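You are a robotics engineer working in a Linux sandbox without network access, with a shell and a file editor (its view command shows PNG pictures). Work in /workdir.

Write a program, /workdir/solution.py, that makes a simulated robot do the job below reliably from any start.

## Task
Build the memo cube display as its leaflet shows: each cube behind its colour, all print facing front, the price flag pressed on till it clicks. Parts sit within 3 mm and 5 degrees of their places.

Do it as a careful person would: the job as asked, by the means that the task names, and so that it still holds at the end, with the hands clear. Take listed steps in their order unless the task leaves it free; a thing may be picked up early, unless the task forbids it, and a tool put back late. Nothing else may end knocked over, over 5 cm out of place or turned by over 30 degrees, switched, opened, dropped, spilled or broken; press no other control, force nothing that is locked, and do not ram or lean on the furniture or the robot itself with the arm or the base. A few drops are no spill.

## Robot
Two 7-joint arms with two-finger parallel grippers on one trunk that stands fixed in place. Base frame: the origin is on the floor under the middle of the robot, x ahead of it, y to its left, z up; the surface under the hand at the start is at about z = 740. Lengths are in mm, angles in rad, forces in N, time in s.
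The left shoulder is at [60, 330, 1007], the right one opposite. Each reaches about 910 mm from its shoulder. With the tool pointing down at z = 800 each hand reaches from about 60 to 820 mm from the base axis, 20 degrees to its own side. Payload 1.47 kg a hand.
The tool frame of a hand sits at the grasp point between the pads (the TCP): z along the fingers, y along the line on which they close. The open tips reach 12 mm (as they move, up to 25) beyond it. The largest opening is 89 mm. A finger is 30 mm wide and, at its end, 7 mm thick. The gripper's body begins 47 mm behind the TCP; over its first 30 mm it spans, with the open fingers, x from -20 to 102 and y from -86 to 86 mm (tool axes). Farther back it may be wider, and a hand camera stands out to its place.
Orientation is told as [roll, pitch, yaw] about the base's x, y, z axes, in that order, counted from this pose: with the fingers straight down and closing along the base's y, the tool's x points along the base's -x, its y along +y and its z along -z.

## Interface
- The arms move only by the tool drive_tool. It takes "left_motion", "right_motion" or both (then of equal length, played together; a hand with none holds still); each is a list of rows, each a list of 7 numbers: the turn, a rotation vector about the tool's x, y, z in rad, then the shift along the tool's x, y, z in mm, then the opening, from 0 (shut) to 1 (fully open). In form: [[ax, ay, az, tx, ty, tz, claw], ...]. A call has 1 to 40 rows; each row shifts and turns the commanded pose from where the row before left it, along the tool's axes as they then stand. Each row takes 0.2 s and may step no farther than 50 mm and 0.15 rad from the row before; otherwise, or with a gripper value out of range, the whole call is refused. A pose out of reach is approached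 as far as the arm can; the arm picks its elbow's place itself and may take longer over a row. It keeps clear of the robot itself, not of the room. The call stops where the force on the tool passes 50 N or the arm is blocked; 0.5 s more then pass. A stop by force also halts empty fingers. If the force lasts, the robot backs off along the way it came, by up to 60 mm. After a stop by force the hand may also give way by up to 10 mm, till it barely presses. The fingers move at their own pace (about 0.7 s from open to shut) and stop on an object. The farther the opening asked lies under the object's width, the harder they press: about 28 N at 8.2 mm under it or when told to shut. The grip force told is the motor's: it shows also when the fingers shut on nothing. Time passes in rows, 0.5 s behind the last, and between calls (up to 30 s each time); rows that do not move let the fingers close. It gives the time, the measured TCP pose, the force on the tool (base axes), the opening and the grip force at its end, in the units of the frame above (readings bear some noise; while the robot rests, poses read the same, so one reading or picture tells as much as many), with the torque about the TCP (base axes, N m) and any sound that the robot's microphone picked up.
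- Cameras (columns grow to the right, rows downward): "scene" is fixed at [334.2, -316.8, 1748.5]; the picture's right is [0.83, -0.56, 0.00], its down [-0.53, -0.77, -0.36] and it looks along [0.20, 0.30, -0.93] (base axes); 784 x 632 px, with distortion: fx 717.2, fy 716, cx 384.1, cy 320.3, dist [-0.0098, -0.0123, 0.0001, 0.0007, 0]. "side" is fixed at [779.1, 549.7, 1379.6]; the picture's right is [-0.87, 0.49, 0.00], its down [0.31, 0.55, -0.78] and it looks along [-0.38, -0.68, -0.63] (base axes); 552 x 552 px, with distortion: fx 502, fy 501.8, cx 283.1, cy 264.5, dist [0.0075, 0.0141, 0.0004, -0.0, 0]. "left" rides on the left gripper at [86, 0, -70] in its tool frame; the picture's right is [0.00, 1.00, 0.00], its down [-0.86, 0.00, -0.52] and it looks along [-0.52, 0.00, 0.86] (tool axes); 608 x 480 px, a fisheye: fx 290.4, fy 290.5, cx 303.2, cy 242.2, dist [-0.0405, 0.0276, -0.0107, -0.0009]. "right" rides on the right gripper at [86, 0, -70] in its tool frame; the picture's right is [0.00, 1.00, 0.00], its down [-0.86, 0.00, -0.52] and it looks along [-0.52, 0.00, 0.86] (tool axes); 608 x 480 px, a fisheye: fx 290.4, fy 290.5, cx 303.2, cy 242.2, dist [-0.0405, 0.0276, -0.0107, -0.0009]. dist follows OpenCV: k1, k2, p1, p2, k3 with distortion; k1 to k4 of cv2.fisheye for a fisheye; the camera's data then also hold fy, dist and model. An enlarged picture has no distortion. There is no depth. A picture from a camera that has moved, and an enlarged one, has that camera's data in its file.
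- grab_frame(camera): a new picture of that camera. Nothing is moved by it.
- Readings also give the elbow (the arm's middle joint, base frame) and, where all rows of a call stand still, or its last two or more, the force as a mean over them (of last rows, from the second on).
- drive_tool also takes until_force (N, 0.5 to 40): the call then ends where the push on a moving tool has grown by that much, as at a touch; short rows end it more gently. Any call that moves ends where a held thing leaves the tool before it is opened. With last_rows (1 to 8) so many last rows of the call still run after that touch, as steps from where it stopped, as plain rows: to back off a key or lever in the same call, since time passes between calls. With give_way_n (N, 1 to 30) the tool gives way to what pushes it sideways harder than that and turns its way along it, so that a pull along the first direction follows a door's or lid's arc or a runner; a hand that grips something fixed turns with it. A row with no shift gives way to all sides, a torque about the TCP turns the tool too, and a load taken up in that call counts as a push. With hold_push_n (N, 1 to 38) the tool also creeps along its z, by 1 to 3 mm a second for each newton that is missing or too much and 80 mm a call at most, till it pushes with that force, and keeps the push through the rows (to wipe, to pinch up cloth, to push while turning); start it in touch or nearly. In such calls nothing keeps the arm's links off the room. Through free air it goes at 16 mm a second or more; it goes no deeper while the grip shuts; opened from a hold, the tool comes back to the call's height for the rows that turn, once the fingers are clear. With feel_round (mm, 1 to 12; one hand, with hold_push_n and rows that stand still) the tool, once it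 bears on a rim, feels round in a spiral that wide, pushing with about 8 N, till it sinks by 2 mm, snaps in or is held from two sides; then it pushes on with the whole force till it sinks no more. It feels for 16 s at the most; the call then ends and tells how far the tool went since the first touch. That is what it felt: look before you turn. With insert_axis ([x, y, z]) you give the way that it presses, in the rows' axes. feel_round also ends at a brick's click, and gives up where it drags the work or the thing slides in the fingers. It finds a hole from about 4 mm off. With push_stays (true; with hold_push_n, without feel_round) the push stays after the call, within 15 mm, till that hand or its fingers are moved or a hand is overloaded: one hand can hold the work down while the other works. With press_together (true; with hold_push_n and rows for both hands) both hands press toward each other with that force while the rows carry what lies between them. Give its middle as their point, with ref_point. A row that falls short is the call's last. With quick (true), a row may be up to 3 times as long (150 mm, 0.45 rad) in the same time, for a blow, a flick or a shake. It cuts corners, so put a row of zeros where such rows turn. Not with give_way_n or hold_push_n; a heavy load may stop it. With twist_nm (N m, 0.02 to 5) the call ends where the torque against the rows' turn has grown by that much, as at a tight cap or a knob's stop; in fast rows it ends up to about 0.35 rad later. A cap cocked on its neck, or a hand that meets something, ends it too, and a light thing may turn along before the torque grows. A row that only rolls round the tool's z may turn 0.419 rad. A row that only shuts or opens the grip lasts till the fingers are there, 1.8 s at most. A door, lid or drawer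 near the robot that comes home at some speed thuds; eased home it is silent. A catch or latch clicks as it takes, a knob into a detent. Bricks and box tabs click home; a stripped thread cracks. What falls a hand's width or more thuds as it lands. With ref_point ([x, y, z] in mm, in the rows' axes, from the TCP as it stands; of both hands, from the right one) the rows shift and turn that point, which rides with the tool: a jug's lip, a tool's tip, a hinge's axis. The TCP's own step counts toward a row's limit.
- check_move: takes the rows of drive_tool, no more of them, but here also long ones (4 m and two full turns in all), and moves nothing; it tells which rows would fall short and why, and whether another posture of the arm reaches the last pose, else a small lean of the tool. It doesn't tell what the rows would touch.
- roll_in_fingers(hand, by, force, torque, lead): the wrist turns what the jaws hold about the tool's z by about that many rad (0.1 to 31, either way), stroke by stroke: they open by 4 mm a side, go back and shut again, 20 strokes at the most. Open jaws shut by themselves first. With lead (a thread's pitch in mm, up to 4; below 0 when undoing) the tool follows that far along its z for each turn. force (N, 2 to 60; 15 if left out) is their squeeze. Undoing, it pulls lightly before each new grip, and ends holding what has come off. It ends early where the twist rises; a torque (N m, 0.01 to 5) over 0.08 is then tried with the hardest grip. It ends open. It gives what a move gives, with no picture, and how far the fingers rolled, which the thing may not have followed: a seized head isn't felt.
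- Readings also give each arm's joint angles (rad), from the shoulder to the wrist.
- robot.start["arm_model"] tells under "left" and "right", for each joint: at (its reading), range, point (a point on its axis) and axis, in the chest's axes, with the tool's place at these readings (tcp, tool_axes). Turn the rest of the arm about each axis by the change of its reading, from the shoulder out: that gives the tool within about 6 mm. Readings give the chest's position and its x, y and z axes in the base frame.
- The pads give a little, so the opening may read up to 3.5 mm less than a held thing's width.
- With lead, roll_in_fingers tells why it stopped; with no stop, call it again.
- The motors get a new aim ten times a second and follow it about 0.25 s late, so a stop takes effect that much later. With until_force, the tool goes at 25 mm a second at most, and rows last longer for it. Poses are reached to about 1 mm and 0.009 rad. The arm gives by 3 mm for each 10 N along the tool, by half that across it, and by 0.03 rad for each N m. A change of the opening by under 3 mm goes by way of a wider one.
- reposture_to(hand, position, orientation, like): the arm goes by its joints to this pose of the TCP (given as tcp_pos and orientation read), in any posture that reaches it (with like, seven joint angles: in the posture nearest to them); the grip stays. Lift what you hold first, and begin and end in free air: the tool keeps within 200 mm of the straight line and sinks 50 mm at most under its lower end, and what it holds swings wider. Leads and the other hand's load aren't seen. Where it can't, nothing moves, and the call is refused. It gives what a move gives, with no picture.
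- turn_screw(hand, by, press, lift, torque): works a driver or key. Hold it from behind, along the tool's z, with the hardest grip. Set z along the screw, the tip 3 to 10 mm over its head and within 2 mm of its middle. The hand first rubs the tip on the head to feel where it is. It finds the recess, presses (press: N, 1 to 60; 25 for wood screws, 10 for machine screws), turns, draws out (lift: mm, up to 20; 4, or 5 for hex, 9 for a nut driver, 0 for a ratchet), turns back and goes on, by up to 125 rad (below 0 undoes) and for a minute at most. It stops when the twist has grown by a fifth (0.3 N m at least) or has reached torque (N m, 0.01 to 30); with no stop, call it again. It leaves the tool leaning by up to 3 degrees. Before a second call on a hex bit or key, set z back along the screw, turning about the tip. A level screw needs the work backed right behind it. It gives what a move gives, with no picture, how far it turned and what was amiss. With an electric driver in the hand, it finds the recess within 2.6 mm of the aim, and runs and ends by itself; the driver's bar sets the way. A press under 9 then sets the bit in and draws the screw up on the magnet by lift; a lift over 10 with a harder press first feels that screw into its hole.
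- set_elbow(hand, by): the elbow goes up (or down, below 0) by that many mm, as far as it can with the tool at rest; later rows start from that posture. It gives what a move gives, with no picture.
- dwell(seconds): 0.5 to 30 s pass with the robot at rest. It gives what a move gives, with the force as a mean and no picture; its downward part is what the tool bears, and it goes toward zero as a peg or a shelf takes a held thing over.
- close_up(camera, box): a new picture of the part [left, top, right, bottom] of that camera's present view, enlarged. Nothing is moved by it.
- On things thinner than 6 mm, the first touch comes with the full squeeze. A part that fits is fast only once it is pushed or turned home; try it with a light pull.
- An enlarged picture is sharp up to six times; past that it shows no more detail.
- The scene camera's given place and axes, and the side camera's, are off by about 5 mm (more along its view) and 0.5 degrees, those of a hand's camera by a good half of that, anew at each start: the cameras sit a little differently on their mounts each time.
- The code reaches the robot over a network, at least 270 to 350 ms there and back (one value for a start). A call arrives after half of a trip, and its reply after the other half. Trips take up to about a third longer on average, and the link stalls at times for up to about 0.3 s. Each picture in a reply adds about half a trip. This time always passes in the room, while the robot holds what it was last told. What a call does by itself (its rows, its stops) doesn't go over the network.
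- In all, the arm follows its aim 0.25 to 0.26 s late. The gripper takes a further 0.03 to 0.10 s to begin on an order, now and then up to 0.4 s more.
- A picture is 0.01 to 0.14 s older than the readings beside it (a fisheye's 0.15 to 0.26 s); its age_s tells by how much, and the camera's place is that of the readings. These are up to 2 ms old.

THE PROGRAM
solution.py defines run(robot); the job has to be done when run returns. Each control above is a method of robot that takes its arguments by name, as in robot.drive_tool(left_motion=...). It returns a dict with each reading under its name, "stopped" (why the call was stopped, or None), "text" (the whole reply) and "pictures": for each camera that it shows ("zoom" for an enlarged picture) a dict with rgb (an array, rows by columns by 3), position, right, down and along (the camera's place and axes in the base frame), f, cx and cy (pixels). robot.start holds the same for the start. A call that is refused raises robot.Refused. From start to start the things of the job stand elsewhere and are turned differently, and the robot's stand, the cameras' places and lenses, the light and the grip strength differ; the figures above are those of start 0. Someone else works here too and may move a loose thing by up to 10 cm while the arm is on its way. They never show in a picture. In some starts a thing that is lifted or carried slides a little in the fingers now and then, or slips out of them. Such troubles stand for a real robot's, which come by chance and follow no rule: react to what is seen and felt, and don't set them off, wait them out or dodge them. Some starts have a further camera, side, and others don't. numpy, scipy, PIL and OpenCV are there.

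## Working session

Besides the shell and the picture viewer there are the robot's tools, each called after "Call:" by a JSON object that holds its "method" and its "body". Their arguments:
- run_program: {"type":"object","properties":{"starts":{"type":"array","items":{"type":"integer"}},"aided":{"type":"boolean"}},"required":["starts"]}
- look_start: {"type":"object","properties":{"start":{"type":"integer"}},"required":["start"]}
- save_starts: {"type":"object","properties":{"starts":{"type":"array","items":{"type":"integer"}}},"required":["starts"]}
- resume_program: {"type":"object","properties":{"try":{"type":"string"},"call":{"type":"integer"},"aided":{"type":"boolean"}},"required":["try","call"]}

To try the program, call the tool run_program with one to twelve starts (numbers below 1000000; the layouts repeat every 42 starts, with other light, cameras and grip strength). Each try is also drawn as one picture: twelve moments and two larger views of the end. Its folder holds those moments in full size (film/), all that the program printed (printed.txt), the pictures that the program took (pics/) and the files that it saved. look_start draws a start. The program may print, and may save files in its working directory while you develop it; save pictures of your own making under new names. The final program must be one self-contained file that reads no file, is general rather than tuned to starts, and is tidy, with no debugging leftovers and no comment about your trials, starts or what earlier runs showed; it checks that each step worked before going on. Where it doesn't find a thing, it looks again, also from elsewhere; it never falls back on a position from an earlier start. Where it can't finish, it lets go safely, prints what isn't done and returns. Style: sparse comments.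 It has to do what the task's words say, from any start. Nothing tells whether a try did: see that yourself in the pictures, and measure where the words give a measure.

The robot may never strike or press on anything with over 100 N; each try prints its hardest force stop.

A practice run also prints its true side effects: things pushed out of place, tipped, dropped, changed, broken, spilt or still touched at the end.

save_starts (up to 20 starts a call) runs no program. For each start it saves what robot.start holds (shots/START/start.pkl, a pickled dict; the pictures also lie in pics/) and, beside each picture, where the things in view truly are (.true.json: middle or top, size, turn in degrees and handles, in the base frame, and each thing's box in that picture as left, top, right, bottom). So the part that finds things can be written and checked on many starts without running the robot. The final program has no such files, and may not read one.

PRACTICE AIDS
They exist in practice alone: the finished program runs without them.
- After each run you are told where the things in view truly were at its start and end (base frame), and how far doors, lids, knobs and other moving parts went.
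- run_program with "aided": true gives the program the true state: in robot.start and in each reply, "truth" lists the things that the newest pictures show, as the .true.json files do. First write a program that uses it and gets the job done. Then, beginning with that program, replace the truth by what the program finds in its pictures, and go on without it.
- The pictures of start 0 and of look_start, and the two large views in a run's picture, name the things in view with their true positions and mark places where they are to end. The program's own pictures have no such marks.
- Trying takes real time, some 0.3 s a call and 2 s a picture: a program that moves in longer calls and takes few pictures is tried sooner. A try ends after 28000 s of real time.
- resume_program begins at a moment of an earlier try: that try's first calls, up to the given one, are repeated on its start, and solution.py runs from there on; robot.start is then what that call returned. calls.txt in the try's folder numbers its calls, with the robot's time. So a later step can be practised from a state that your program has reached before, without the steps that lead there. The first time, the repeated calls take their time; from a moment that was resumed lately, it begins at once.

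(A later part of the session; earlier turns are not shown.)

```bash
cd /workdir && wc -l src/*.py && cat src/60_bench.py
```

```text
   250 src/10_geom.py
   286 src/20_view.py
   215 src/30_find.py
   286 src/40_rig.py
   173 src/50_ways.py
   319 src/60_bench.py
   550 src/70_job.py
  2079 total


# ---------------------------------------------------------------- what is where

class Bench:
    """Finds the base and the parts, and keeps track of them."""

    def __init__(self, rig):
        self.rig, self.left, self.right = rig, rig.arms['left'], rig.arms['right']
        self.base, self.whole, self.placed, self.loose = None, BASE, [], []
        self.last_seen, self.drops = collections.defaultdict(list), collections.defaultdict(list)
        self.origins, self.mistaken, self.missed = [], [], []
        self.space, self.order, self.perched = None, None, None
        self.rounds = itertools.cycle([(0.6, 2.3, 4.0), (0.2, 1.7, 3.4)])

    def other(self, arm):
        return self.left if arm is self.right else self.right

    def nearest(self, point):
        return self.left if point[1] > 30 else self.right

    def use(self, arm):
        self.other(arm).park()
        return arm

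    def overview(self):
        self.use(self.right).park()
        return self.rig.look('scene')

    def display(self):
        return [(BASE, self.base)] + [(shape, self.base @ seat) for shape, seat in self.placed]

    def known(self):
        return self.display() + self.loose

    def holders(self):
        return [block for shape, T in self.loose + self.origins for block in holder(shape, T)]

    def note(self, shape, T):
        self.loose.append((shape, T))
        self.last_seen[shape].append(apply(T, shape.middle))

    def forget(self, T):
        self.loose = [thing for thing in self.loose if thing[1] is not T]

    def set_placed(self, placed):
        self.placed = placed
        pieces = BASE.pieces + [apply(seat, piece) for shape, seat in placed for piece in shape.pieces]
        self.whole = Shape('display', pieces, sum((shape.colours for shape, _ in placed), BASE.colours), 3.0, 0.8)

    def audit(self, views, held):
        """Sees that the parts that were fitted are still in their seats."""
        things = self.display()
        for shape, T in things[1:]:
            others = [thing for thing in things if thing[1] is not T] + held
            count = sum(Outline(view, shape, T, others).count for view in views)
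            dbg('  audit', shape.name, count, round(fit(shape, T, views, (1, 1, 0.5, 1, 1, 1), others)[1], 2), quiet=True)
            if count > 120 and fit(shape, T, views, (1, 1, 0.5, 1, 1, 1), others)[1] < 0.3:
                self.set_placed([part for part, thing in zip(self.placed, things[1:]) if thing[1] is not T])
                self.drops[shape].append(apply(T, shape.middle))
                raise Unseated(f'the {shape.name} has left its seat')

    def calibrate(self, arm):
        """Fits the arm's camera to the base as seen from several sides; gives the base in this arm's readings."""
        camera, middle = self.rig.cameras[arm.side], apply(self.base, BASE.middle)
        bearing = np.arctan2(*(middle - arm.shoulder)[1::-1])
        views, drifts = [], []
        for yaw, slope, aside in ((0.7, 0.95, 0), (1.7, 1.4, -90), (1.7, 1.4, 90), (2.9, 1.15, 0), (4.1, 1.05, 0)):
            tool = arm.watching(middle, bearing + arm.sign * yaw, slope, 290) @ shift(y=aside)
            tool = at_least(shift(x=min(0, middle[0] + 70 - tool[0, 3])) @ tool, HIGH - 15)
            arm.travel(arm.within_reach(tool), HIGH - 15)
            views.append(self.rig.zoom(arm.side, apply(self.base, BASE.corners), 25))
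            drifts.append(views[-1].stated[:3, 3] - apply(arm.pose, CAMERA_AT))
        tries = [[fit(BASE, search(BASE, self.base @ turn(z=yaw), [view], (25, 25, 0, 0, 0, 5)), [view],
                      (9, 9, 5, 1, 1, 5), reach=4) for view in views] for yaw in (0, PI)]
        poses = [T for T, _ in max(tries, key=lambda fits: sum(support for _, support in fits))]
        T = remount(BASE, poses, views)
        for reach in (3, 1.5):
            T, support = fit(BASE, T, views, (20, 20, 5, 1, 1, 10), reach=reach, cameras=[camera])
        for view in views: dump(view, 'cal' + arm.side, BASE, T)
        dbg('cal', arm.side, T[:3, 3].round(1), np.degrees(rotvec(T)).round(2), round(support, 2), camera.mount[:3, 3].round(1))
        if support < 0.65:
            camera.mount = np.eye(4)
            raise Trouble('the base was not found')
        arm.camera_bias = arm.camera_bias - np.mean(drifts, axis=0)
        return shift(*-np.mean(drifts, axis=0)) @ T

    def prepare(self):
        """Finds the base and brings all cameras and both arms to agree on it."""
        self.spot_base()
        for arm in (self.right, self.left):
            T = self.calibrate(self.use(arm))
            if arm is self.right:
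                self.base = level(raised(T, TABLE - T[2, 3]))
            arm.rebias(self.base[:3, 3] - T[:3, 3])
        scene = self.overview()
        close = [self.rig.zoom('scene', apply(self.base, BASE.corners), 40)]
        seen = search(BASE, self.base, close, (28, 28, 0, 0, 0, 2))
        scene.camera.mount = inv(close[0].stated) @ self.base @ inv(seen) @ close[0].pose
        for reach in (4, 1.5):
            fit(BASE, self.base, close, [0] * 6, reach=reach, cameras=[scene.camera])
        dump(scene, 'scene')
        self.survey(scene, PARTS)

    def spot_base(self):
        """Looks for the base, with all that is in it, from above."""
        near = self.base[:3, 3] if self.placed else None
        for _, T in locate(self.overview(), self.whole, shift(z=TABLE), near=near, radius=150.0)[:3]:
            view = [self.rig.zoom('scene', apply(T, BASE.corners), 30)]
            tries = [search(self.whole, T @ turn(z=yaw), view, (20, 20, 0, 0, 0, 8)) for yaw in (0, PI)]
            T, support = best_fit(fit(self.whole, U, view, STANDING, reach=3) for U in tries)
            dbg('spot base', round(support, 2), err(self.rig, BASE, T))
            if support > 0.45:
                self.base = T
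                return
        raise Trouble('the base was not found')

    def base_in(self, view, held, yaw_slack, needed):
        """The base's pose in this view, if that share of its edges is found."""
        slack, best = (5, 5, 0.5, 0.3, 0.3, yaw_slack), (self.base, 0.0)
        for span, doubt in (((4, 4, 0, 0, 0, 2), 0), ((24, 24, 0, 0, 0, 10), 0.06)):
            T, support = fit(self.whole, search(self.whole, self.base, [view], span, held), [view], slack, held)
            best = best_fit([best, (T, support - doubt)])
            if best[1] > 0.72:
                break
        T, _ = fit(BASE, best[0], [view], (0.3, 0.3, 0.1, 0.05, 0.05, 0.3), self.display()[1:] + held, reach=1.0)
        dbg('base', view.camera.name, round(best[1], 2), round(_, 2), delta(self.base, T))
        dump(view, 'base', BASE, T)
        if best[1] < needed:
            raise Trouble('the base is not where it was')
        return T

    def missing(self, shape):
        return (3 if shape is DIVIDER else 1) - sum(other is shape for other, _ in self.placed + self.loose)

    def taken(self, shape, T):
        """Whether a known thing already fills that place."""
        points = apply(T, shape.skin)
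        return any(np.mean(other.depths(apply(inv(U), points)).min(1) < 5) > 0.3 for other, U in self.known())

    def survey(self, view, shapes, near=None, radius=140.0):
        """Notes the parts that this view shows and that a closer picture bears out."""
        for shape in filter(self.missing, shapes):
            found = locate(view, shape, rest_of(shape), self.known(), near, radius)
            if near is None:
                wrong = [spot for other, spot in self.mistaken if other is shape]
                found = [(score, T) for score, T in found if all(norm(T[:2, 3] - spot) > 40 for spot in wrong)]
            for score, T in found[:self.missing(shape) + 3]:
                if score > 0.35 and self.missing(shape) and not self.taken(shape, T):
                    close = self.rig.zoom(view.camera.name, apply(T, shape.corners), 20)
                    T, support = measure(shape, T, [close], self.known(), 10.0)
                    dbg('survey', view.camera.name, shape.name, round(score, 2), round(support, 2), err(self.rig, shape, T), quiet=True)
                    dump(close, 'survey', shape, T)
                    if support > 0.45 and score + support > 1.2 and not self.taken(shape, T):
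                        self.note(shape, T)

    def sightings(self, shape, drops_first):
        """Looks ever more widely for a part; yields its pose, or None, after each close look."""
        def noted():
            while guesses := [T for other, T in self.loose if other is shape]:
                yield self.inspect(shape, guesses[0])

        fallen = (self.hunt(shape, spot) for spot in self.drops[shape][:-4:-1])
        yield from itertools.chain(fallen if drops_first else (), noted(), fallen)
        self.survey(self.overview(), PARTS)
        yield from noted()
        hints = self.last_seen[shape][:-3:-1] + self.last_seen[HEADER][-1:] * (shape is FENCE)
        spots = hints + sorted(SWEEP, key=lambda spot: norm(spot - np.mean(hints or SWEEP, axis=0)))
        for spot in spots:
            arm = self.use(self.nearest(spot))
            arm.opening = 0.0
            with contextlib.suppress(Trouble):
                arm.travel(arm.within_reach(tool_at((spot[0] - 70, spot[1] + 90 * (shape is FENCE), HIGH + 40))))
            view = self.rig.look(arm.side)
            dump(view, 'sweep')
            self.survey(view, [shape], spot, 200.0)
            yield from noted()
        for spot in spots:
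            yield self.hunt(shape, spot)

    def find(self, shape, drops_first=False):
        T = next((T for T in self.sightings(shape, drops_first) if T is not None), None)
        if T is None:
            raise Hopeless(f'the {shape.name} was not found')
        return T

    def inspect(self, shape, guess):
        """Looks from two sides at a part that should stand there; gives its pose, facing the right way."""
        arm = self.use(self.nearest(guess[:3, 3]))
        self.forget(guess)
        height = HIGH + 60 * (shape is HEADER)
        tools = [at_least(level(guess) @ grip.hold, height) for grip in top_grips(shape) if not grip.cost]
        tool = min(tools, key=arm.strain)
        views, wides, arm.opening = [], [], 0.0
        for side in (-1, 1):
            eye = apply(tool @ shift(y=150 * side), arm.camera[:3, 3])
            hidden = [other.hides(apply(inv(U) @ guess, shape.skin), apply(inv(U), eye)) for other, U in self.known()]
            arm.travel(arm.within_reach(tool @ shift(y=side * (150 if np.any(hidden, 0).mean() < 0.4 else 20))))
            wides.append(self.rig.look(arm.side))
            views.append(self.rig.zoom(arm.side, apply(guess, shape.corners)))
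        T, _ = measure(shape, guess, views, self.known())
        others = self.known() + holder(shape, T)
        T, support = fit(shape, facing(shape, T, views, others), views, LEANING, others)
        dbg('inspect', shape.name, round(support, 2), err(self.rig, shape, T))
        for view in views: dump(view, 'inspect', shape, T)
        if support < 0.45:
            self.mistaken.append((shape, guess[:2, 3]))
            return None
        if is_cube(shape) and label_ink(views, shape, T, others).max() < INK:
            return self.hunt(shape, T[:3, 3])
        if shape is FENCE:
            self.order = patch_colours(T, views, others) or self.order
        self.review(T[:3, 3], wides, [(shape, T)])
        self.note(shape, T)
        self.survey(wides[-1], [shape], T[:3, 3], 100.0)
        self.map_space(wides)
        return T

    def review(self, spot, views, others=()):
        """Measures the known parts near the spot afresh, and forgets those that have gone."""
        for shape, T in list(self.loose):
            if norm(T[:2, 3] - spot[:2]) < 130:
                self.forget(T)
                T, support = measure(shape, T, views, [*self.known(), *others])
                dbg('  neighbour', shape.name, round(support, 2), err(self.rig, shape, T))
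                if support > 0.4:
                    self.loose.append((shape, T))

    def map_space(self, views):
        self.space = FreeSpace([*views, self.rig.look('scene')], self.known() + self.holders())

    def circle(self, spot, distance, yaws):
        """Takes a hand's camera round the spot, aimed over it to see past the fingers; yields its name at each stop."""
        arm = self.use(self.nearest(spot))
        arm.opening, bearing = 0.0, np.arctan2(*(spot - arm.shoulder)[1::-1])
        for yaw in yaws:
            tool = arm.watching(spot + 80 * UP, bearing + arm.sign * yaw, 0.95, distance)
            beyond = apply(tool, [(0, 0, 0), CAMERA_AT])[:, 0].max() - 740
            with contextlib.suppress(Trouble):
                arm.travel(arm.within_reach(at_least(shift(x=-max(beyond, 0)) @ tool, HIGH)))
            yield arm.side

    def hunt(self, shape, spot):
        """Looks round a spot for a part that may lie any way; gives its pose."""
        spot, yaws = np.array([*spot[:2], TABLE + 15]), next(self.rounds)
        wides = [self.rig.look(camera) for camera in self.circle(spot, 290, yaws)]
        self.review(spot, wides)
        known, found, best = self.known(), None, 0.5
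        guesses = [guess for score, guess in tumbled(wides, shape, spot, known)[:3] if score > 0.35]
        for view in wides: dump(view, 'hunt', shape, (guesses + [self.base])[0], known=known, spot=spot)
        if self.perched is not None:
            guesses, self.perched = [self.perched, *guesses], None
        for guess in guesses:
            dbg('hunt', shape.name, err(self.rig, shape, guess), np.degrees(np.arccos(guess[2, 2])).round())
            views = [self.rig.zoom(camera, apply(guess, shape.corners), 15)
                     for camera in self.circle(apply(guess, shape.middle), 175 + shape.radius / 2, yaws)]
            T, support = measure_fallen(shape, guess, views, known)
            dbg('hunted', round(support, 2), err(self.rig, shape, T), np.degrees(np.arccos(T[2, 2])).round())
            for view in views: dump(view, 'hunted', shape, T, known=known, guess=guess)
            if support > best:
                found, best = T, support
            if best > 0.65:
                break
        if found is not None:
            self.note(shape, found)
            self.map_space(wides)
        return found

    def check(self, arm, shape, T, others):
        """Sees that the part, unless it is hidden, is still at T; gives its pose afresh."""
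        view, others = [self.rig.zoom(arm.side, apply(T, shape.corners))], others + holder(shape, T)
        if Outline(view[0], shape, T, others).count < 20:
            return T
        frame = shift(*apply(T, shape.middle))
        U = search(shape, T, view, (3, 3, 0, 0, 0, 2), others, frame)
        U, support = fit(shape, U, view, (2, 2, 0.3, 0.4, 0.4, 2), others, frame)
        dbg('check', round(support, 2), delta(T, U))
        dump(view[0], 'check', shape, U)
        if support < 0.45:
            raise Trouble(f'the {shape.name} has moved')
        return U

    def post(self, arm):
        """Brings the other hand to where its camera sees the face of the plate that the arm holds."""
        shape, T, watcher = arm.load, arm.carried, self.other(arm)
        options, spine = [], [(0, 0, 0), (0, 0, -120), (0, 0, -247)]
        limb = apply(arm.pose, [(0, 0, 0), CAMERA_AT, (0, 0, -120), (0, 0, -247)])
        limb = np.vstack([limb, (limb[3] + arm.shoulder) / 2 + 150 * UP])
        wanted, watcher.opening = np.vstack([apply(T, shape.points[::5]), apply(self.base, BASE.points[::20])]), OPEN
        for yaw, (slope, distance, lean) in itertools.product(np.arange(0, 2 * PI, PI / 12), POSTS):
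            eye = T[:3, 3] - distance * apply(turn(z=yaw) @ turn(y=slope), (1, 0, 0))
            station = tool_at((0, 0, 0), yaw, lean)
            station = at_least(shift(*eye - apply(station, watcher.camera[:3, 3])) @ station, HIGH - 15)
            own = apply(station, spine)
            gap = norm(np.linspace(own, apply(watcher.pose, spine), 8)[..., None, :] - limb).min()
            if (gap > 190 and watcher.spare_reach(station) > 20 and norm(watcher.wrist(station)) > 290
                    and own[:, 0].min() > 190 and own[:, 0].max() < 660 and watcher.sign * (own[2] - limb[3])[1] > 60):
                cost = 6 * np.cos(yaw - yaw_of(T)) ** 2 + max(0, 280 - gap) / 50 + distance / 400
                unseen = 1 - self.rig.preview(watcher.side, station).sees(wanted).mean()
                options.append((cost + 8 * unseen + watcher.strain(station), station))
        for cost, station in sorted(options, key=lambda option: option[0])[:3]:
            dbg('post', round(cost, 1), station[:3, 3].round(), round(heading(station), 2), len(options))
            with contextlib.suppress(Trouble):
                watcher.travel(station)
                return watcher
        dbg('NO POST')
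        return None

    def views_of_base(self, arm, watcher, shape, T, needed=0.4):
        """Measures the base afresh; gives pictures of it and of the part at T that agree on its place."""
        points = np.vstack([apply(self.base, BASE.corners), apply(T, shape.corners)])
        views = [self.rig.zoom(arm.side, points)]
        self.base = self.base_in(views[0], [(shape, T)], 3, needed)
        if watcher:
            view = self.rig.zoom(watcher.side, points, 18)
            with contextlib.suppress(Trouble):
                view.stated = self.base @ inv(self.base_in(view, [(shape, T)], 1, 0.5)) @ view.stated
                views.append(view)
        return views
```

```bash
cd /workdir && cat src/70_job.py
```

```text
# ---------------------------------------------------------------- handling the parts

class Hands(Bench):
    """Picks parts up, turns them upright and sets them down."""

    def crowding(self, tool, width, things, unknown=True):
        """A penalty for how near the hand comes to the other things."""
        hand = hand_shape(round(width))
        points = apply(tool, np.vstack([hand.skin, hand.points[::2]]))
        away, least = points[:, 2] - TABLE + 5, 9.0
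        for shape, T in things:
            local = apply(inv(T), points)
            near = ((local > shape.low - 9) & (local < shape.high + 9)).all(1)
            if near.any():
                away[near] = np.minimum(away[near], shape.depths(local[near]).min(1) + 1)
                least = min(least, hand.depths(apply(inv(tool) @ T, shape.points)).min())
        low = points[points[:, 2] < 900]
        doubt = np.clip(7 - self.space.room(low), 0, 9) if unknown and len(low) else 0
        return (np.sum(np.clip(9 - away, 0, 9) ** 3 / 400 + 3 * (away < 0.5)) + np.sum(doubt ** 3 / 600)
                + 40 * np.clip(2 - least, 0, 4))

    def choose(self, shape, T, goal=None, giver=None):
        """The best way to take the part from T, or from the giver, (and to the goal): its cost, the arm and the grip."""
        arms, things, options = (self.left, self.right), self.known(), []
        if not stands(shape, T):
            things = things + self.holders()
        if giver:
            arms, things = [self.other(giver)], [(hand_shape(round(giver.width)), giver.pose)]
        for arm, grip in itertools.product(arms, top_grips(shape) + side_grips(shape)):
            direct = grip.side is UP and goal is not None
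            tools = [T @ grip.hold] + ([goal @ grip.hold] if direct else [])
            slant = np.arccos(np.clip([(T[:3, :3] @ grip.side)[2], -tools[0][2, 2]], -1, 1))
            if slant.max() > 0.95 or direct and abs(grip.hold[1, 1]) < 0.9:
                continue
            if min(arm.spare_reach(raised(tool, 50)) for tool in tools) > 3:
                cost = grip.cost + sum(map(arm.strain, tools)) + (arm is not self.nearest(T[:3, 3])) + 20 * slant[0] ** 2
                cost += self.crowding(tools[0] @ shift(z=-6 * by_edges(shape, grip)), grip.width + 10, things)
                gaps = [apart(tools[0], tool) for tool in self.missed]
                cost += sum(35 * np.exp(-(angle / 0.5) ** 2) for distance, angle in gaps if distance < 40)
                if direct:
                    cost += self.crowding(raised(tools[1], 20 * (shape is FENCE)), grip.width + 8, self.display()[1:], False)
                options.append((cost, arm, grip))
        options.sort(key=lambda option: option[0])
        dbg('options', [(round(c, 1), a.side[0], g.hold[:3, 3].round().tolist(), g.width) for c, a, g in options[:3]])
        return options[0] if options else (np.inf, None, None)

    def take(self, arm, shape, T, grip, others):
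        """Comes to the part from the grip's side and shuts the fingers on it."""
        arm.opening, edges = grip.width + 10, by_edges(shape, grip)
        arm.travel(arm.within_reach(shift(*T[:3, :3] @ grip.side * 85) @ T @ grip.hold))
        T = self.check(arm, shape, T, others)
        T = level(T) if stands(shape, T) and shape not in HOLDERS else T
        tool, out = T @ grip.hold, T[:3, :3] @ grip.side
        over = shift(*out * (((shape.corners - grip.hold[:3, 3]) @ grip.side).max() + 36)) @ tool
        arm.feel(over, 5.0)
        arm.settle(over, [(0, 0, 20)])
        # The tips go forward as the fingers shut; at a plate's edges they are to end on what it lies on.
        advance = fingertip(grip.width) - fingertip(arm.opening)
        way = out @ (tool - arm.pose)[:3, 3] - (advance + 2) * edges
        if arm.feel(shift(*out * way) @ arm.aim, 1.5 if edges else 3.0, 3.0 + 3 * edges):
            dbg('touched', delta(tool, arm.pose), arm.reading('ft_force'))
            arm.line(shift(*out * (advance - 0.5 * edges)) @ arm.aim)
        self.check(arm, shape, T, others)
        arm.grip(max(0.0, grip.width - 12))
        dbg('grip', arm.width, arm.reading('grasp_force'), arm.reading('ft_force'), delta(tool, arm.pose))
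        if abs(arm.width - grip.width + 0.3) > 1.5 + grip.width / 20:
            arm.grip(grip.width + 10)
            raise Trouble(f'the {shape.name} is not in the fingers')
        arm.load, arm.held, arm.span = shape, inv(grip.hold), grip.width
        arm.held[[0, 2], 3] = (inv(arm.pose) @ T)[[0, 2], 3]

    def pick(self, arm, shape, T, grip):
        if arm is None:
            raise Trouble(f'no hand can take the {shape.name}')
        if stands(shape, T):
            self.origins.append((shape, T))
        self.missed.append(T @ grip.hold)
        self.take(self.use(arm), shape, T, grip, self.known())
        self.missed.clear()
        arm.line(shift(*T[:3, :3] @ grip.side * 25) @ arm.aim, 5.0)

    def hand_over(self, giver, goal):
        """Turns upright what one hand holds from the side and takes it from above with the other; gives that hand."""
        shape, hold = giver.load, inv(giver.held)
        start = tool_at((450, giver.sign * 120, 1060), PI)
        giver.travel(start, start[2, 3])
        stops = [start, shift(450, 0, 1040) @ turn(-giver.sign * PI / 2) @ tool_at((0, 0, 0), PI)]
        try:
            giver.through(stops[1:])
            upright = turn(z=-giver.sign * PI / 2 - np.arctan2(*hold[1::-1, 2])) @ hold
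            joint = giver.reading('joint angles')[6]
            roll = giver.sign * (joint - wrap(joint - giver.sign * yaw_of(inv(stops[1]) @ upright)))
            stops += [stops[1] @ turn(z=roll * share) for share in (0.5, 1)]
            giver.through(stops[2:])
            T = giver.carried
            _, taker, grip = self.choose(shape, T, goal, giver)
            if taker is None:
                raise Trouble(f'the {shape.name} cannot be handed over')
            views, taker.opening = [], 0.0
            for aside in (130, 0):
                taker.travel(shift(0, -giver.sign * aside, 85) @ T @ grip.hold)
                views.append(self.rig.zoom(taker.side, apply(T, shape.corners), 20))
            frame = T @ shift(*apply(hold, (0, 0, 20)))
            for span in ((8, 8, 8, 0, 0, 0), (0, 0, 0, 15, 8, 8), (4, 4, 4, 0, 0, 0)):
                T = search(shape, T, views, span, frame=frame)
            T, _ = fit(shape, T, views, (3, 3, 3, 4, 4, 4), frame=frame)
            dbg('shown', round(_, 2), delta(giver.carried, T), err(self.rig, shape, T))
            for view in views: dump(view, 'shown', shape, T)
            self.take(taker, shape, T, grip, [])
            giver.load = None
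            giver.grip(giver.span + 12)
            giver.line(giver.aim @ shift(z=-90), 15.0)
        finally:
            taker = self.other(giver)
            if taker.load:
                taker.line(raised(taker.aim, 70))
                taker.travel(shift(y=taker.sign * 260) @ taker.aim)
            else:
                taker.park()
            giver.through([shift(y=giver.sign * 90) @ T for T in stops[::-1]])
        return self.use(taker)

    def release(self, arm):
        arm.load = None
        arm.grip(arm.span + 8)
        arm.line(raised(arm.aim, 70), 20.0)

    def clearance(self, points):
        """How far each point lies from the known things and the holders."""
        return np.min([shape.depths(apply(inv(T), points)).min(1) for shape, T in self.known() + self.holders()], 0)

    def free_spot(self, shape, T, hold):
        """A place on the table with room for the part and for the hand that holds it so."""
        spots = grid(range(330, 640, 15), range(-330, 330, 15), [TABLE]).reshape(-1, 3)
        room = np.minimum(FreeSpace([self.rig.look('scene')], []).room(spots), self.clearance(spots + 5 * UP))
        tools = [raised(resting(shape, T, spot) @ hold, 60) for spot in spots]
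        reach = np.array([min(arm.spare_reach(tool) for arm in (self.left, self.right)) for tool in tools])
        merit = np.minimum(room, shape.radius + 45) + np.minimum(reach, 30) - norm(spots - self.base[:3, 3]) / 50
        return spots[np.argmax(merit)]

    def way_out(self, shape, T):
        """The shift along the table that brings a part to where it can be taken, if there is one."""
        outline, options = apply(T, shape.points[::3]), [(np.inf, None)]
        for yaw, length in itertools.product(np.arange(16) * PI / 8, (50, 85, 120)):
            way = apply(turn(z=yaw), (length, 0, 0))
            swept = np.vstack([outline + way * share + 2 * UP for share in np.linspace(0.1, 1, 10)])
            end = (outline + way) * (1, 1, 0) + (TABLE + 5) * UP
            room = np.minimum(self.clearance(end), self.space.room(end))
            cost = 300 * np.clip(-self.clearance(swept), 0, 5).mean() + np.clip(40 - room, 0, 40).mean() + length / 30
            if cost < 30:
                options.append((cost + min(self.choose(shape, shift(*way) @ T)[0], 300) / 10, way))
        dbg('way out', min(options, key=lambda option: option[0]))
        return min(options, key=lambda option: option[0])[1]

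    def drag(self, shape, T, way):
        """Draws a part along, with the shut fingertips pressed on it."""
        face = apply(T, shape.skin[shape.skin_normals @ T[2, :3] > 0.5])
        arm, things, options = self.use(self.nearest(face[0])), self.known() + self.holders(), []
        for point, yaw in itertools.product(face[::1 + len(face) // 12], np.arange(8) * PI / 4):
            tool = tool_at(point + fingertip(0) * UP, yaw)
            cost = sum(self.crowding(shift(*way * share + 6 * UP) @ tool, 0, things) for share in (0, 0.3, 0.7))
            aside = norm(point - face.mean(0) - 8 * unit(way)) / shape.radius
            options.append((cost + arm.strain(tool) + 20 * aside, tool))
        cost, tool = min(options, key=lambda option: option[0])
        dbg('drag', round(cost, 1), tool[:3, 3].round())
        self.drops[shape].append(face.mean(0) + way / 2)
        arm.opening = 0.0
        arm.travel(arm.within_reach(raised(tool, 60)))
        arm.feel(raised(tool, 15), 5.0)
        arm.line(raised(tool, -5), 2.0, until_force=3)
        arm.line(shift(*way) @ arm.aim, 3.1, hold_push_n=5)
        dbg('dragged', arm.pose[:3, 3].round(), arm.reading('ft_force'), tail(self.rig))
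        arm.line(raised(arm.aim, 60))

    def set_down(self, arm, T):
        """Lowers what the arm holds to T, till it touches, and lets go."""
        self.carry(arm, raised(T, 55))
        arm.line(raised(arm.aim, -62), 2.0, until_force=4)
        self.release(arm)

    def put_away(self, arm, back):
        """Frees the hand: an upright part may go back to where it stood, any other goes onto the table."""
        shape, T = arm.load, arm.carried
        origin = dict(self.origins).get(shape)
        if back and T[2, 2] > 0.9 and origin is not None:
            self.set_down(self.use(arm), origin)
            self.note(shape, origin)
        else:
            T = resting(shape, T, self.free_spot(shape, T, inv(arm.held)))
            self.drops[shape].append(apply(T, shape.middle))
            self.set_down(self.use(arm), T)

    def carry(self, arm, goal):
        """Takes the held part to the goal, clear of what stands on the way even if it slides in the fingers."""
        shape, start, floor = arm.load, arm.aim @ arm.held, TABLE + 75
        stops = np.array([(min(T[0, 3], x), T[1, 3], floor) for T in (start, goal) for x in (540, np.inf)])
        way = np.linspace(stops[:, None], stops, 8).reshape(-1, 3)
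        for other, T in self.known():
            skin = apply(T, other.skin)
            if norm(skin[:, None, :2] - way[:, :2]).min() < shape.radius + 30:
                floor = max(floor, skin[:, 2].max() + 28)
        if self.space.room(way).min() < 30:
            floor = max(floor, TABLE + 140)
        dbg('carry', round(floor))
        tool = goal @ inv(arm.held)
        hanging = tool[2, 3] - apply(goal, shape.corners)[:, 2].min()
        arm.travel(arm.within_reach(tool), 0 if apart(start, goal)[0] < 70 else floor + hanging)

    def relay(self, shape, T):
        """Stands a part upright on a free spot, from which it can be taken to its seat."""
        _, arm, grip = self.choose(shape, T)
        self.overview()
        spot = self.free_spot(shape, T, grip.hold if arm else DOWN)
        dbg('relay', spot)
        self.pick(arm, shape, T, grip)
        if grip.side is not UP:
            arm = self.hand_over(arm, None)
        T = resting(shape, arm.carried, spot)
        self.set_down(arm, T)
        self.note(shape, T)


# ---------------------------------------------------------------- the job

class Job(Hands):
    """Fits the parts into the base."""

    snaps = 0

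    def sight(self, arm, watcher, needed=0.4):
        """Measures the base and how the part lies in the hand now; gives the views of the base."""
        shape, T, others, slack = arm.load, arm.carried, self.display(), np.full(6, 0.01)
        of_base = self.views_of_base(arm, watcher, shape, T, needed)
        frame, views = T @ shift(*apply(inv(arm.held), (0, 0, 15))), [] if shape is FLAG else of_base[1:]
        if shape is FLAG:
            slack[::2] = 0.15, 4, 1
        elif views or is_cube(shape):
            slack[::2] = 4
        if shape is not HEADER:
            slack[1::2] = 1, 0.5, 1
            views = [self.rig.zoom(arm.side, apply(T, shape.corners), 8), *views]
            T = search(shape, T, views[:1], (0, 1.4, 0, 0, 0, 0.7), frame=frame)
        T, support = measure_held(shape, T, views, others, slack, frame)
        dbg('in hand', round(support, 2), delta(arm.carried, T), err(self.rig, shape, T))
        for view in views: dump(view, 'held', shape, T)
        if support < (0.4 if shape in HOLDERS else 0.6):
            raise Trouble(f'the {shape.name} is not seen in the hand')
        arm.held = inv(arm.pose) @ T
        return of_base

    def insert(self, arm, goal):
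        """Takes the part through its gates, lifting it and trying beside where it meets a rim."""
        shape, held = arm.load, arm.held
        side, half = -1 if shape is DIVIDER else np.sign(held[0, 0]), shape.high[0]
        ends = np.array([(side * half, 0, 0), (-side * half, 0, 0)])

        def tool(inward, lead_y, trail_y, lead_z, trail_z):
            slant = np.array([0, trail_z - lead_z, lead_y - trail_y]) * side / (2 * half)
            return goal @ pose((-side * inward, (lead_y + trail_y) / 2, (lead_z + trail_z) / 2), slant) @ inv(held)

        first = tool(GATES[shape][0].inward, 0, 0, *np.add(GATES[shape][0].before, 2))
        arm.feel(first, 5.0)
        arm.settle(first, apply(held, ends[:1]))
        fix, clear = arm.aim @ inv(first), 0.0
        offset, drift, miss = np.zeros((3, 3))
        for gate in GATES[shape]:
            last, way = gate.after[0] < 0, unit(gate.ways[0])
            for steps in PECKS:
                if not last and norm(arm.reading('ft_force')[:2]) < 2:
                    drift += 0.6 * (miss if np.abs(miss).max() > WIDE else way * (way @ miss))
                aside = offset + np.dot(steps, gate.ways) + gate.inward * ALONG
                start, end = (fix @ tool(*aside - drift, *z) for z in (gate.before, gate.after))
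                start = at_least(start, clear)
                arm.follow([at_least(arm.aim, start[2, 3]), start, start])
                count = int(np.subtract(gate.before, gate.after).max() / (2 if gate.before[0] > 15 > gate.after[1] else 1))
                stopped = arm.drive([between(start, end, (i + 1) / count) for i in range(count)], until_force=gate.force)
                along, across, heights = (apply(inv(goal) @ arm.carried, ends) - ends).T
                miss = np.array([-side * along.mean(), *across]) - aside
                dbg('  peck', steps, (apply(inv(goal) @ arm.carried, ends) - ends).round(1).tolist(), bool(stopped), arm.reading('ft_force') @ goal[:3, :3], 'miss', miss.round(1), drift.round(1))
                free = not stopped and arm.reading('ft_force')[2] < 2
                if free and heights.max() < -3:
                    raise Trouble(f'the {shape.name} met no seat')
                if (free and not last or (heights < gate.passed).all()) and (last or np.abs(miss).max() < WIDE):
                    offset, clear = aside - gate.inward * ALONG, 0.0
                    break
                clear = arm.pose[2, 3] + 2
            else:
                raise Trouble(f'the {shape.name} did not go in')

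    def click(self, arm, goal, force):
        """Presses the flag on, holding it over its place against the arm's give, till it snaps."""
        place = arm.pose
        for _ in range(16):
            if self.rig.snaps > self.snaps or arm.reading('ft_force')[2] > force:
                break
            arm.line(shift(*(place - arm.pose)[:2, 3], -2.5) @ arm.aim)
            dbg('  click', (inv(goal) @ arm.carried)[:3, 3].round(1), (arm.aim - arm.pose)[:3, 3].round(1), arm.reading('ft_force') @ goal[:3, :3])
            if (inv(goal) @ arm.carried)[2, 3] < -5 and arm.reading('ft_force')[2] < 3:
                raise Trouble('the price flag missed the tab')
        arm.line(raised(place, arm.pose[2, 3] - place[2, 3]))

    def board_in(self, views, shape, others=()):
        """The pose of the header board, which may lean in its slot."""
        board = self.base @ SEATS[HEADER]
        others = [*(thing for thing in self.display() if thing[0] is not HEADER), *others]
        tries = [search(shape, board, views, (2, 0, 0, 5, 0, 0), others)]
        tries += [board @ turn(lean) for lean in (-0.035, 0, 0.035)]
        T, support = best_fit(fit(shape, T, views, (1, 0.5, 0.5, 4, 0.3, 0.5), others) for T in tries)
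        dbg('board', round(support, 2), delta(board, T))
        for view in views: dump(view, 'board', HEADER, T)
        if support < 0.36:
            raise Trouble('the header board is not seen in its slot')
        return T

    def straighten(self, arm, watcher):
        """Lets go of the flag with the board upright, and takes hold again while it leans."""
        lean = 0.0
        for attempt in range(4):
            tool = self.base @ shift(y=-lean) @ SEATS[FLAG] @ inv(arm.held)
            if attempt:
                arm.opening = 26.0
                arm.line(raised(tool, 60))
                arm.feel(raised(tool, 8), 4.0)
                arm.grip(0.0)
            arm.settle(raised(tool, arm.pose[2, 3] - tool[2, 3]), [(0, 0, 0)])
            self.release(arm)
            board = self.board_in(self.views_of_base(arm, watcher, FLAG, self.base @ SEATS[FLAG]), SIGN)
            off = apply(inv(self.base) @ board, (0, 0, HEADER_TOP + 32))[1] - HEADER_Y
            dbg('lean', round(off, 1))
            if abs(off) < 1.8:
                break
            lean += 0.7 * np.sign(off)

    def press(self, arm, point, yaw):
        """Presses on a spot with the shut fingers."""
        tool = min((tool_at(point, yaw + d) @ shift(z=-fingertip(0)) for d in (0, PI)), key=arm.strain)
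        arm.opening = 0.0
        arm.travel(raised(tool, 32), tool[2, 3] + 60)
        arm.line(raised(tool, -3), 2.0, until_force=8)
        dbg('press', round(arm.pose[2, 3] - tool[2, 3], 1), arm.reading('ft_force'))
        arm.line(raised(arm.aim, 60))

    def confirm_facing(self, arm, views):
        T = facing(arm.load, arm.carried, views, self.display(), 0.13)
        if apart(T, arm.carried)[1] > 1:
            arm.held = inv(arm.pose) @ T
            raise Trouble(f'the {arm.load.name} faces the wrong way')

    def fit_fence(self, arm, watcher, views):
        self.order = patch_colours(arm.carried, views[1:] or views, self.display()) or self.order
        self.insert(arm, self.base @ SEATS[FENCE])
        self.sight(arm, watcher)
        ends = apply(inv(self.base @ SEATS[FENCE]) @ arm.carried, [(-113, 0, 0), (113, 0, 0)])
        dbg('ends', ends.round(1).tolist())
        if ends[:, 2].max() > 22.5:
            raise Trouble('the fence rests on a wall')

    def fit_flag(self, arm, views):
        goal = self.board_in(views, HEADER, [(FLAG, arm.carried)]) @ shift(TAB_X, 0, HEADER_TOP)
        self.snaps = self.rig.snaps
        self.insert(arm, goal)
        for force in (30, 40):
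            self.click(arm, goal, force)
            if self.rig.snaps > self.snaps:
                return
        if (inv(goal) @ arm.carried)[2, 3] > 2:
            raise Trouble('the price flag did not click')
        print('the price flag is down on its tab, but no click was heard')

    def carry_in(self, arm, seat):
        """Brings the held part over its seat, measures both and fits it in; gives the hand that watched."""
        shape, watcher, needed = arm.load, None, 0.6
        above = seat @ shift(z=GATES[shape][0].before[0] + (40 if shape is FENCE else 24))
        for _ in range(4):
            try:
                if watcher and apart(arm.carried, self.base @ above)[1] > 1:
                    watcher.park()
                    watcher = None
                self.carry(arm, self.base @ above)
                watcher = watcher or (None if is_cube(shape) else self.post(arm))
                try:
                    views = self.sight(arm, watcher, needed)
                except Trouble:
                    watcher = None
                    self.spot_base()
                    needed = 0.4
                    raise
                if shape is not FLAG:
                    self.audit(views, [(shape, arm.carried)])
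                if shape in (DIVIDER, FENCE) and views[1:]:
                    self.confirm_facing(arm, views[1:])
                if shape is FENCE:
                    self.fit_fence(arm, watcher, views)
                elif shape is FLAG:
                    self.fit_flag(arm, views)
                else:
                    self.insert(arm, self.base @ seat)
                return watcher
            except Trouble as trouble:
                if not arm.load:
                    raise
                print(trouble)
                dbg('TROUBLE', trouble)
        raise Trouble(f'the {shape.name} is put back')

    def seated(self, shape, seat, T):
        distance, angle = apart(self.base @ seat @ shift(*shape.middle), T @ shift(*shape.middle))
        return distance < 3.2 and angle < 0.07

    def fetch(self, shape, seat, drops_first):
        """Finds a part and gets it upright into a hand; gives that hand, or None if the part is in its seat."""
        for attempt in range(6):
            T = self.find(shape, drops_first)
            self.forget(T)
            if shape is not FLAG and self.seated(shape, seat, T):
                return None
            cost, arm, grip = self.choose(shape, T, self.base @ seat)
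            limit = 200 if stands(shape, T) else 60
            cramped = cost > limit and not holder(shape, T) and self.choose(shape, T)[0] > limit
            way = self.way_out(shape, T) if cramped else None
            drops_first = way is not None
            if way is not None:
                self.drag(shape, T, way)
            elif is_cube(shape) and (cost > 30 + 60 * attempt or grip.side is not UP) or shape is FLAG and cost > limit:
                self.relay(shape, T)
            else:
                self.pick(arm, shape, T, grip)
                return arm if grip.side is UP else self.hand_over(arm, self.base @ seat)
        raise Trouble(f'the {shape.name} could not be taken')

    def mount(self, arm, seat):
        """Fits the held part into its seat and sees that it sits there."""
        shape = arm.load
        watcher = self.carry_in(arm, seat)
        if shape is FLAG:
            try:
                self.straighten(arm, watcher)
            except Trouble as trouble:
                print('the header board may lean:', trouble)
            return
        self.release(arm)
        self.drops[shape].append(apply(self.base @ seat, shape.middle))
        if shape is FENCE:
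            self.press(arm, apply(self.base @ seat, (BAYS[1], 0, 24)), yaw_of(self.base))
        views = self.views_of_base(arm, watcher, shape, self.base @ seat)
        tries = [search(shape, raised(self.base @ seat, up), views, (0, 0, 8, 4, 8, 0), self.display()) for up in (4, 18)]
        tries += [self.base @ seat @ turn(z=PI)] * (shape is DIVIDER)
        fits = [fit(shape, U, views, (1, 1, 3, 3, 3, 1), self.display()) for U in (self.base @ seat, *tries)]
        T, support = max(fits, key=lambda found: found[1] + 0.06 * self.seated(shape, seat, found[0]))
        dbg('placed', round(support, 2), delta(self.base @ seat, T), err(self.rig, shape, T))
        for view in views: dump(view, 'after', shape, T)
        if support < 0.43 or not self.seated(shape, seat, T):
            self.perched = T
            raise Trouble(f'the {shape.name} does not sit right')
        self.drops[shape].pop()

    def read_fence(self):
        """Looks at the mounted fence from the front for the order of its colours."""
        T = self.base @ SEATS[FENCE]
        for aside, arm in itertools.product((0, 0.5, -0.5), (self.left, self.right)):
            tool = arm.watching(T[:3, 3], yaw_of(T) + PI / 2 + aside, 1.0, 280)
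            with contextlib.suppress(Trouble):
                self.use(arm).travel(arm.within_reach(at_least(tool, HIGH - 15)))
                self.order = patch_colours(T, [self.rig.zoom(arm.side, apply(T, FENCE.corners))], self.display()[:-1])
            if self.order:
                return
        raise Trouble('the colours on the fence were not read')

    def recover(self):
        """Frees and parks both hands."""
        self.loose = [thing for thing in self.loose if stands(*thing)]
        for arm in (self.left, self.right):
            with contextlib.suppress(Trouble):
                arm.line(at_least(arm.aim, HIGH - 40), 20.0)
        for back, arm in itertools.product((True, False), (self.left, self.right)):
            with contextlib.suppress(Trouble):
                if arm.load:
                    self.put_away(arm, back)
        for arm in (self.left, self.right, self.left):
            with contextlib.suppress(Trouble):
                arm.park()

    def step(self, shape, seat):
        for attempt in range(7):
            try:
                dbg('====', shape.name, round(self.rig.readings['time_s']))
                if arm := self.fetch(shape, seat, drops_first=attempt > 0):
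                    self.mount(arm, seat)
                self.set_placed([*self.placed, (shape, seat)])
                return
            except Trouble as trouble:
                print(trouble)
                dbg('TROUBLE', trouble)
                if isinstance(trouble, Astray):
                    self.drops[shape].append(trouble.spot)
                self.recover()
                if isinstance(trouble, Hopeless):
                    break
        raise Trouble(f'the {shape.name} is not in place')

    def begin(self):
        for _ in range(4):
            try:
                return self.prepare()
            except Trouble as trouble:
                print(trouble)
                self.recover()
        raise Trouble('the base is not to be found')

    def leaflet(self):
        """Yields the parts and their seats in the order of the steps."""
        for x in (-PITCH, 0, PITCH):
            yield DIVIDER, pose((x, np.mean(SLOT_Y), SLOT_FLOOR), (0, 0, -PI / 2))
        yield FENCE, SEATS[FENCE]
        if self.order is None:
            self.read_fence()
        for colour, x in zip(self.order, BAYS):
            yield CUBES[colour], shift(x, (FENCE_Y + 1.5 + BACK_Y) / 2, FLOOR)
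        yield HEADER, SEATS[HEADER]
        yield FLAG, SEATS[FLAG]

    def build(self):
        self.begin()
        for _ in range(4):
            try:
                for shape, seat in self.leaflet():
                    if not any(np.allclose(seat, other) for _, other in self.placed):
                        self.step(shape, seat)
                return
            except Unseated as trouble:
                print(trouble)
                dbg('UNSEATED', trouble)
                self.recover()
        raise Trouble('the parts do not stay in their seats')

    def undone(self):
        self.loose = []
        return [shape.name for shape in PARTS for _ in range(self.missing(shape))]


def run(robot):
    job = Job(Rig(robot))
    try:
        job.build()
    except Exception as trouble:
        print(f'Not finished: {trouble}. Not fitted: {", ".join(job.undone())}.')
    finally:
        job.recover()
```

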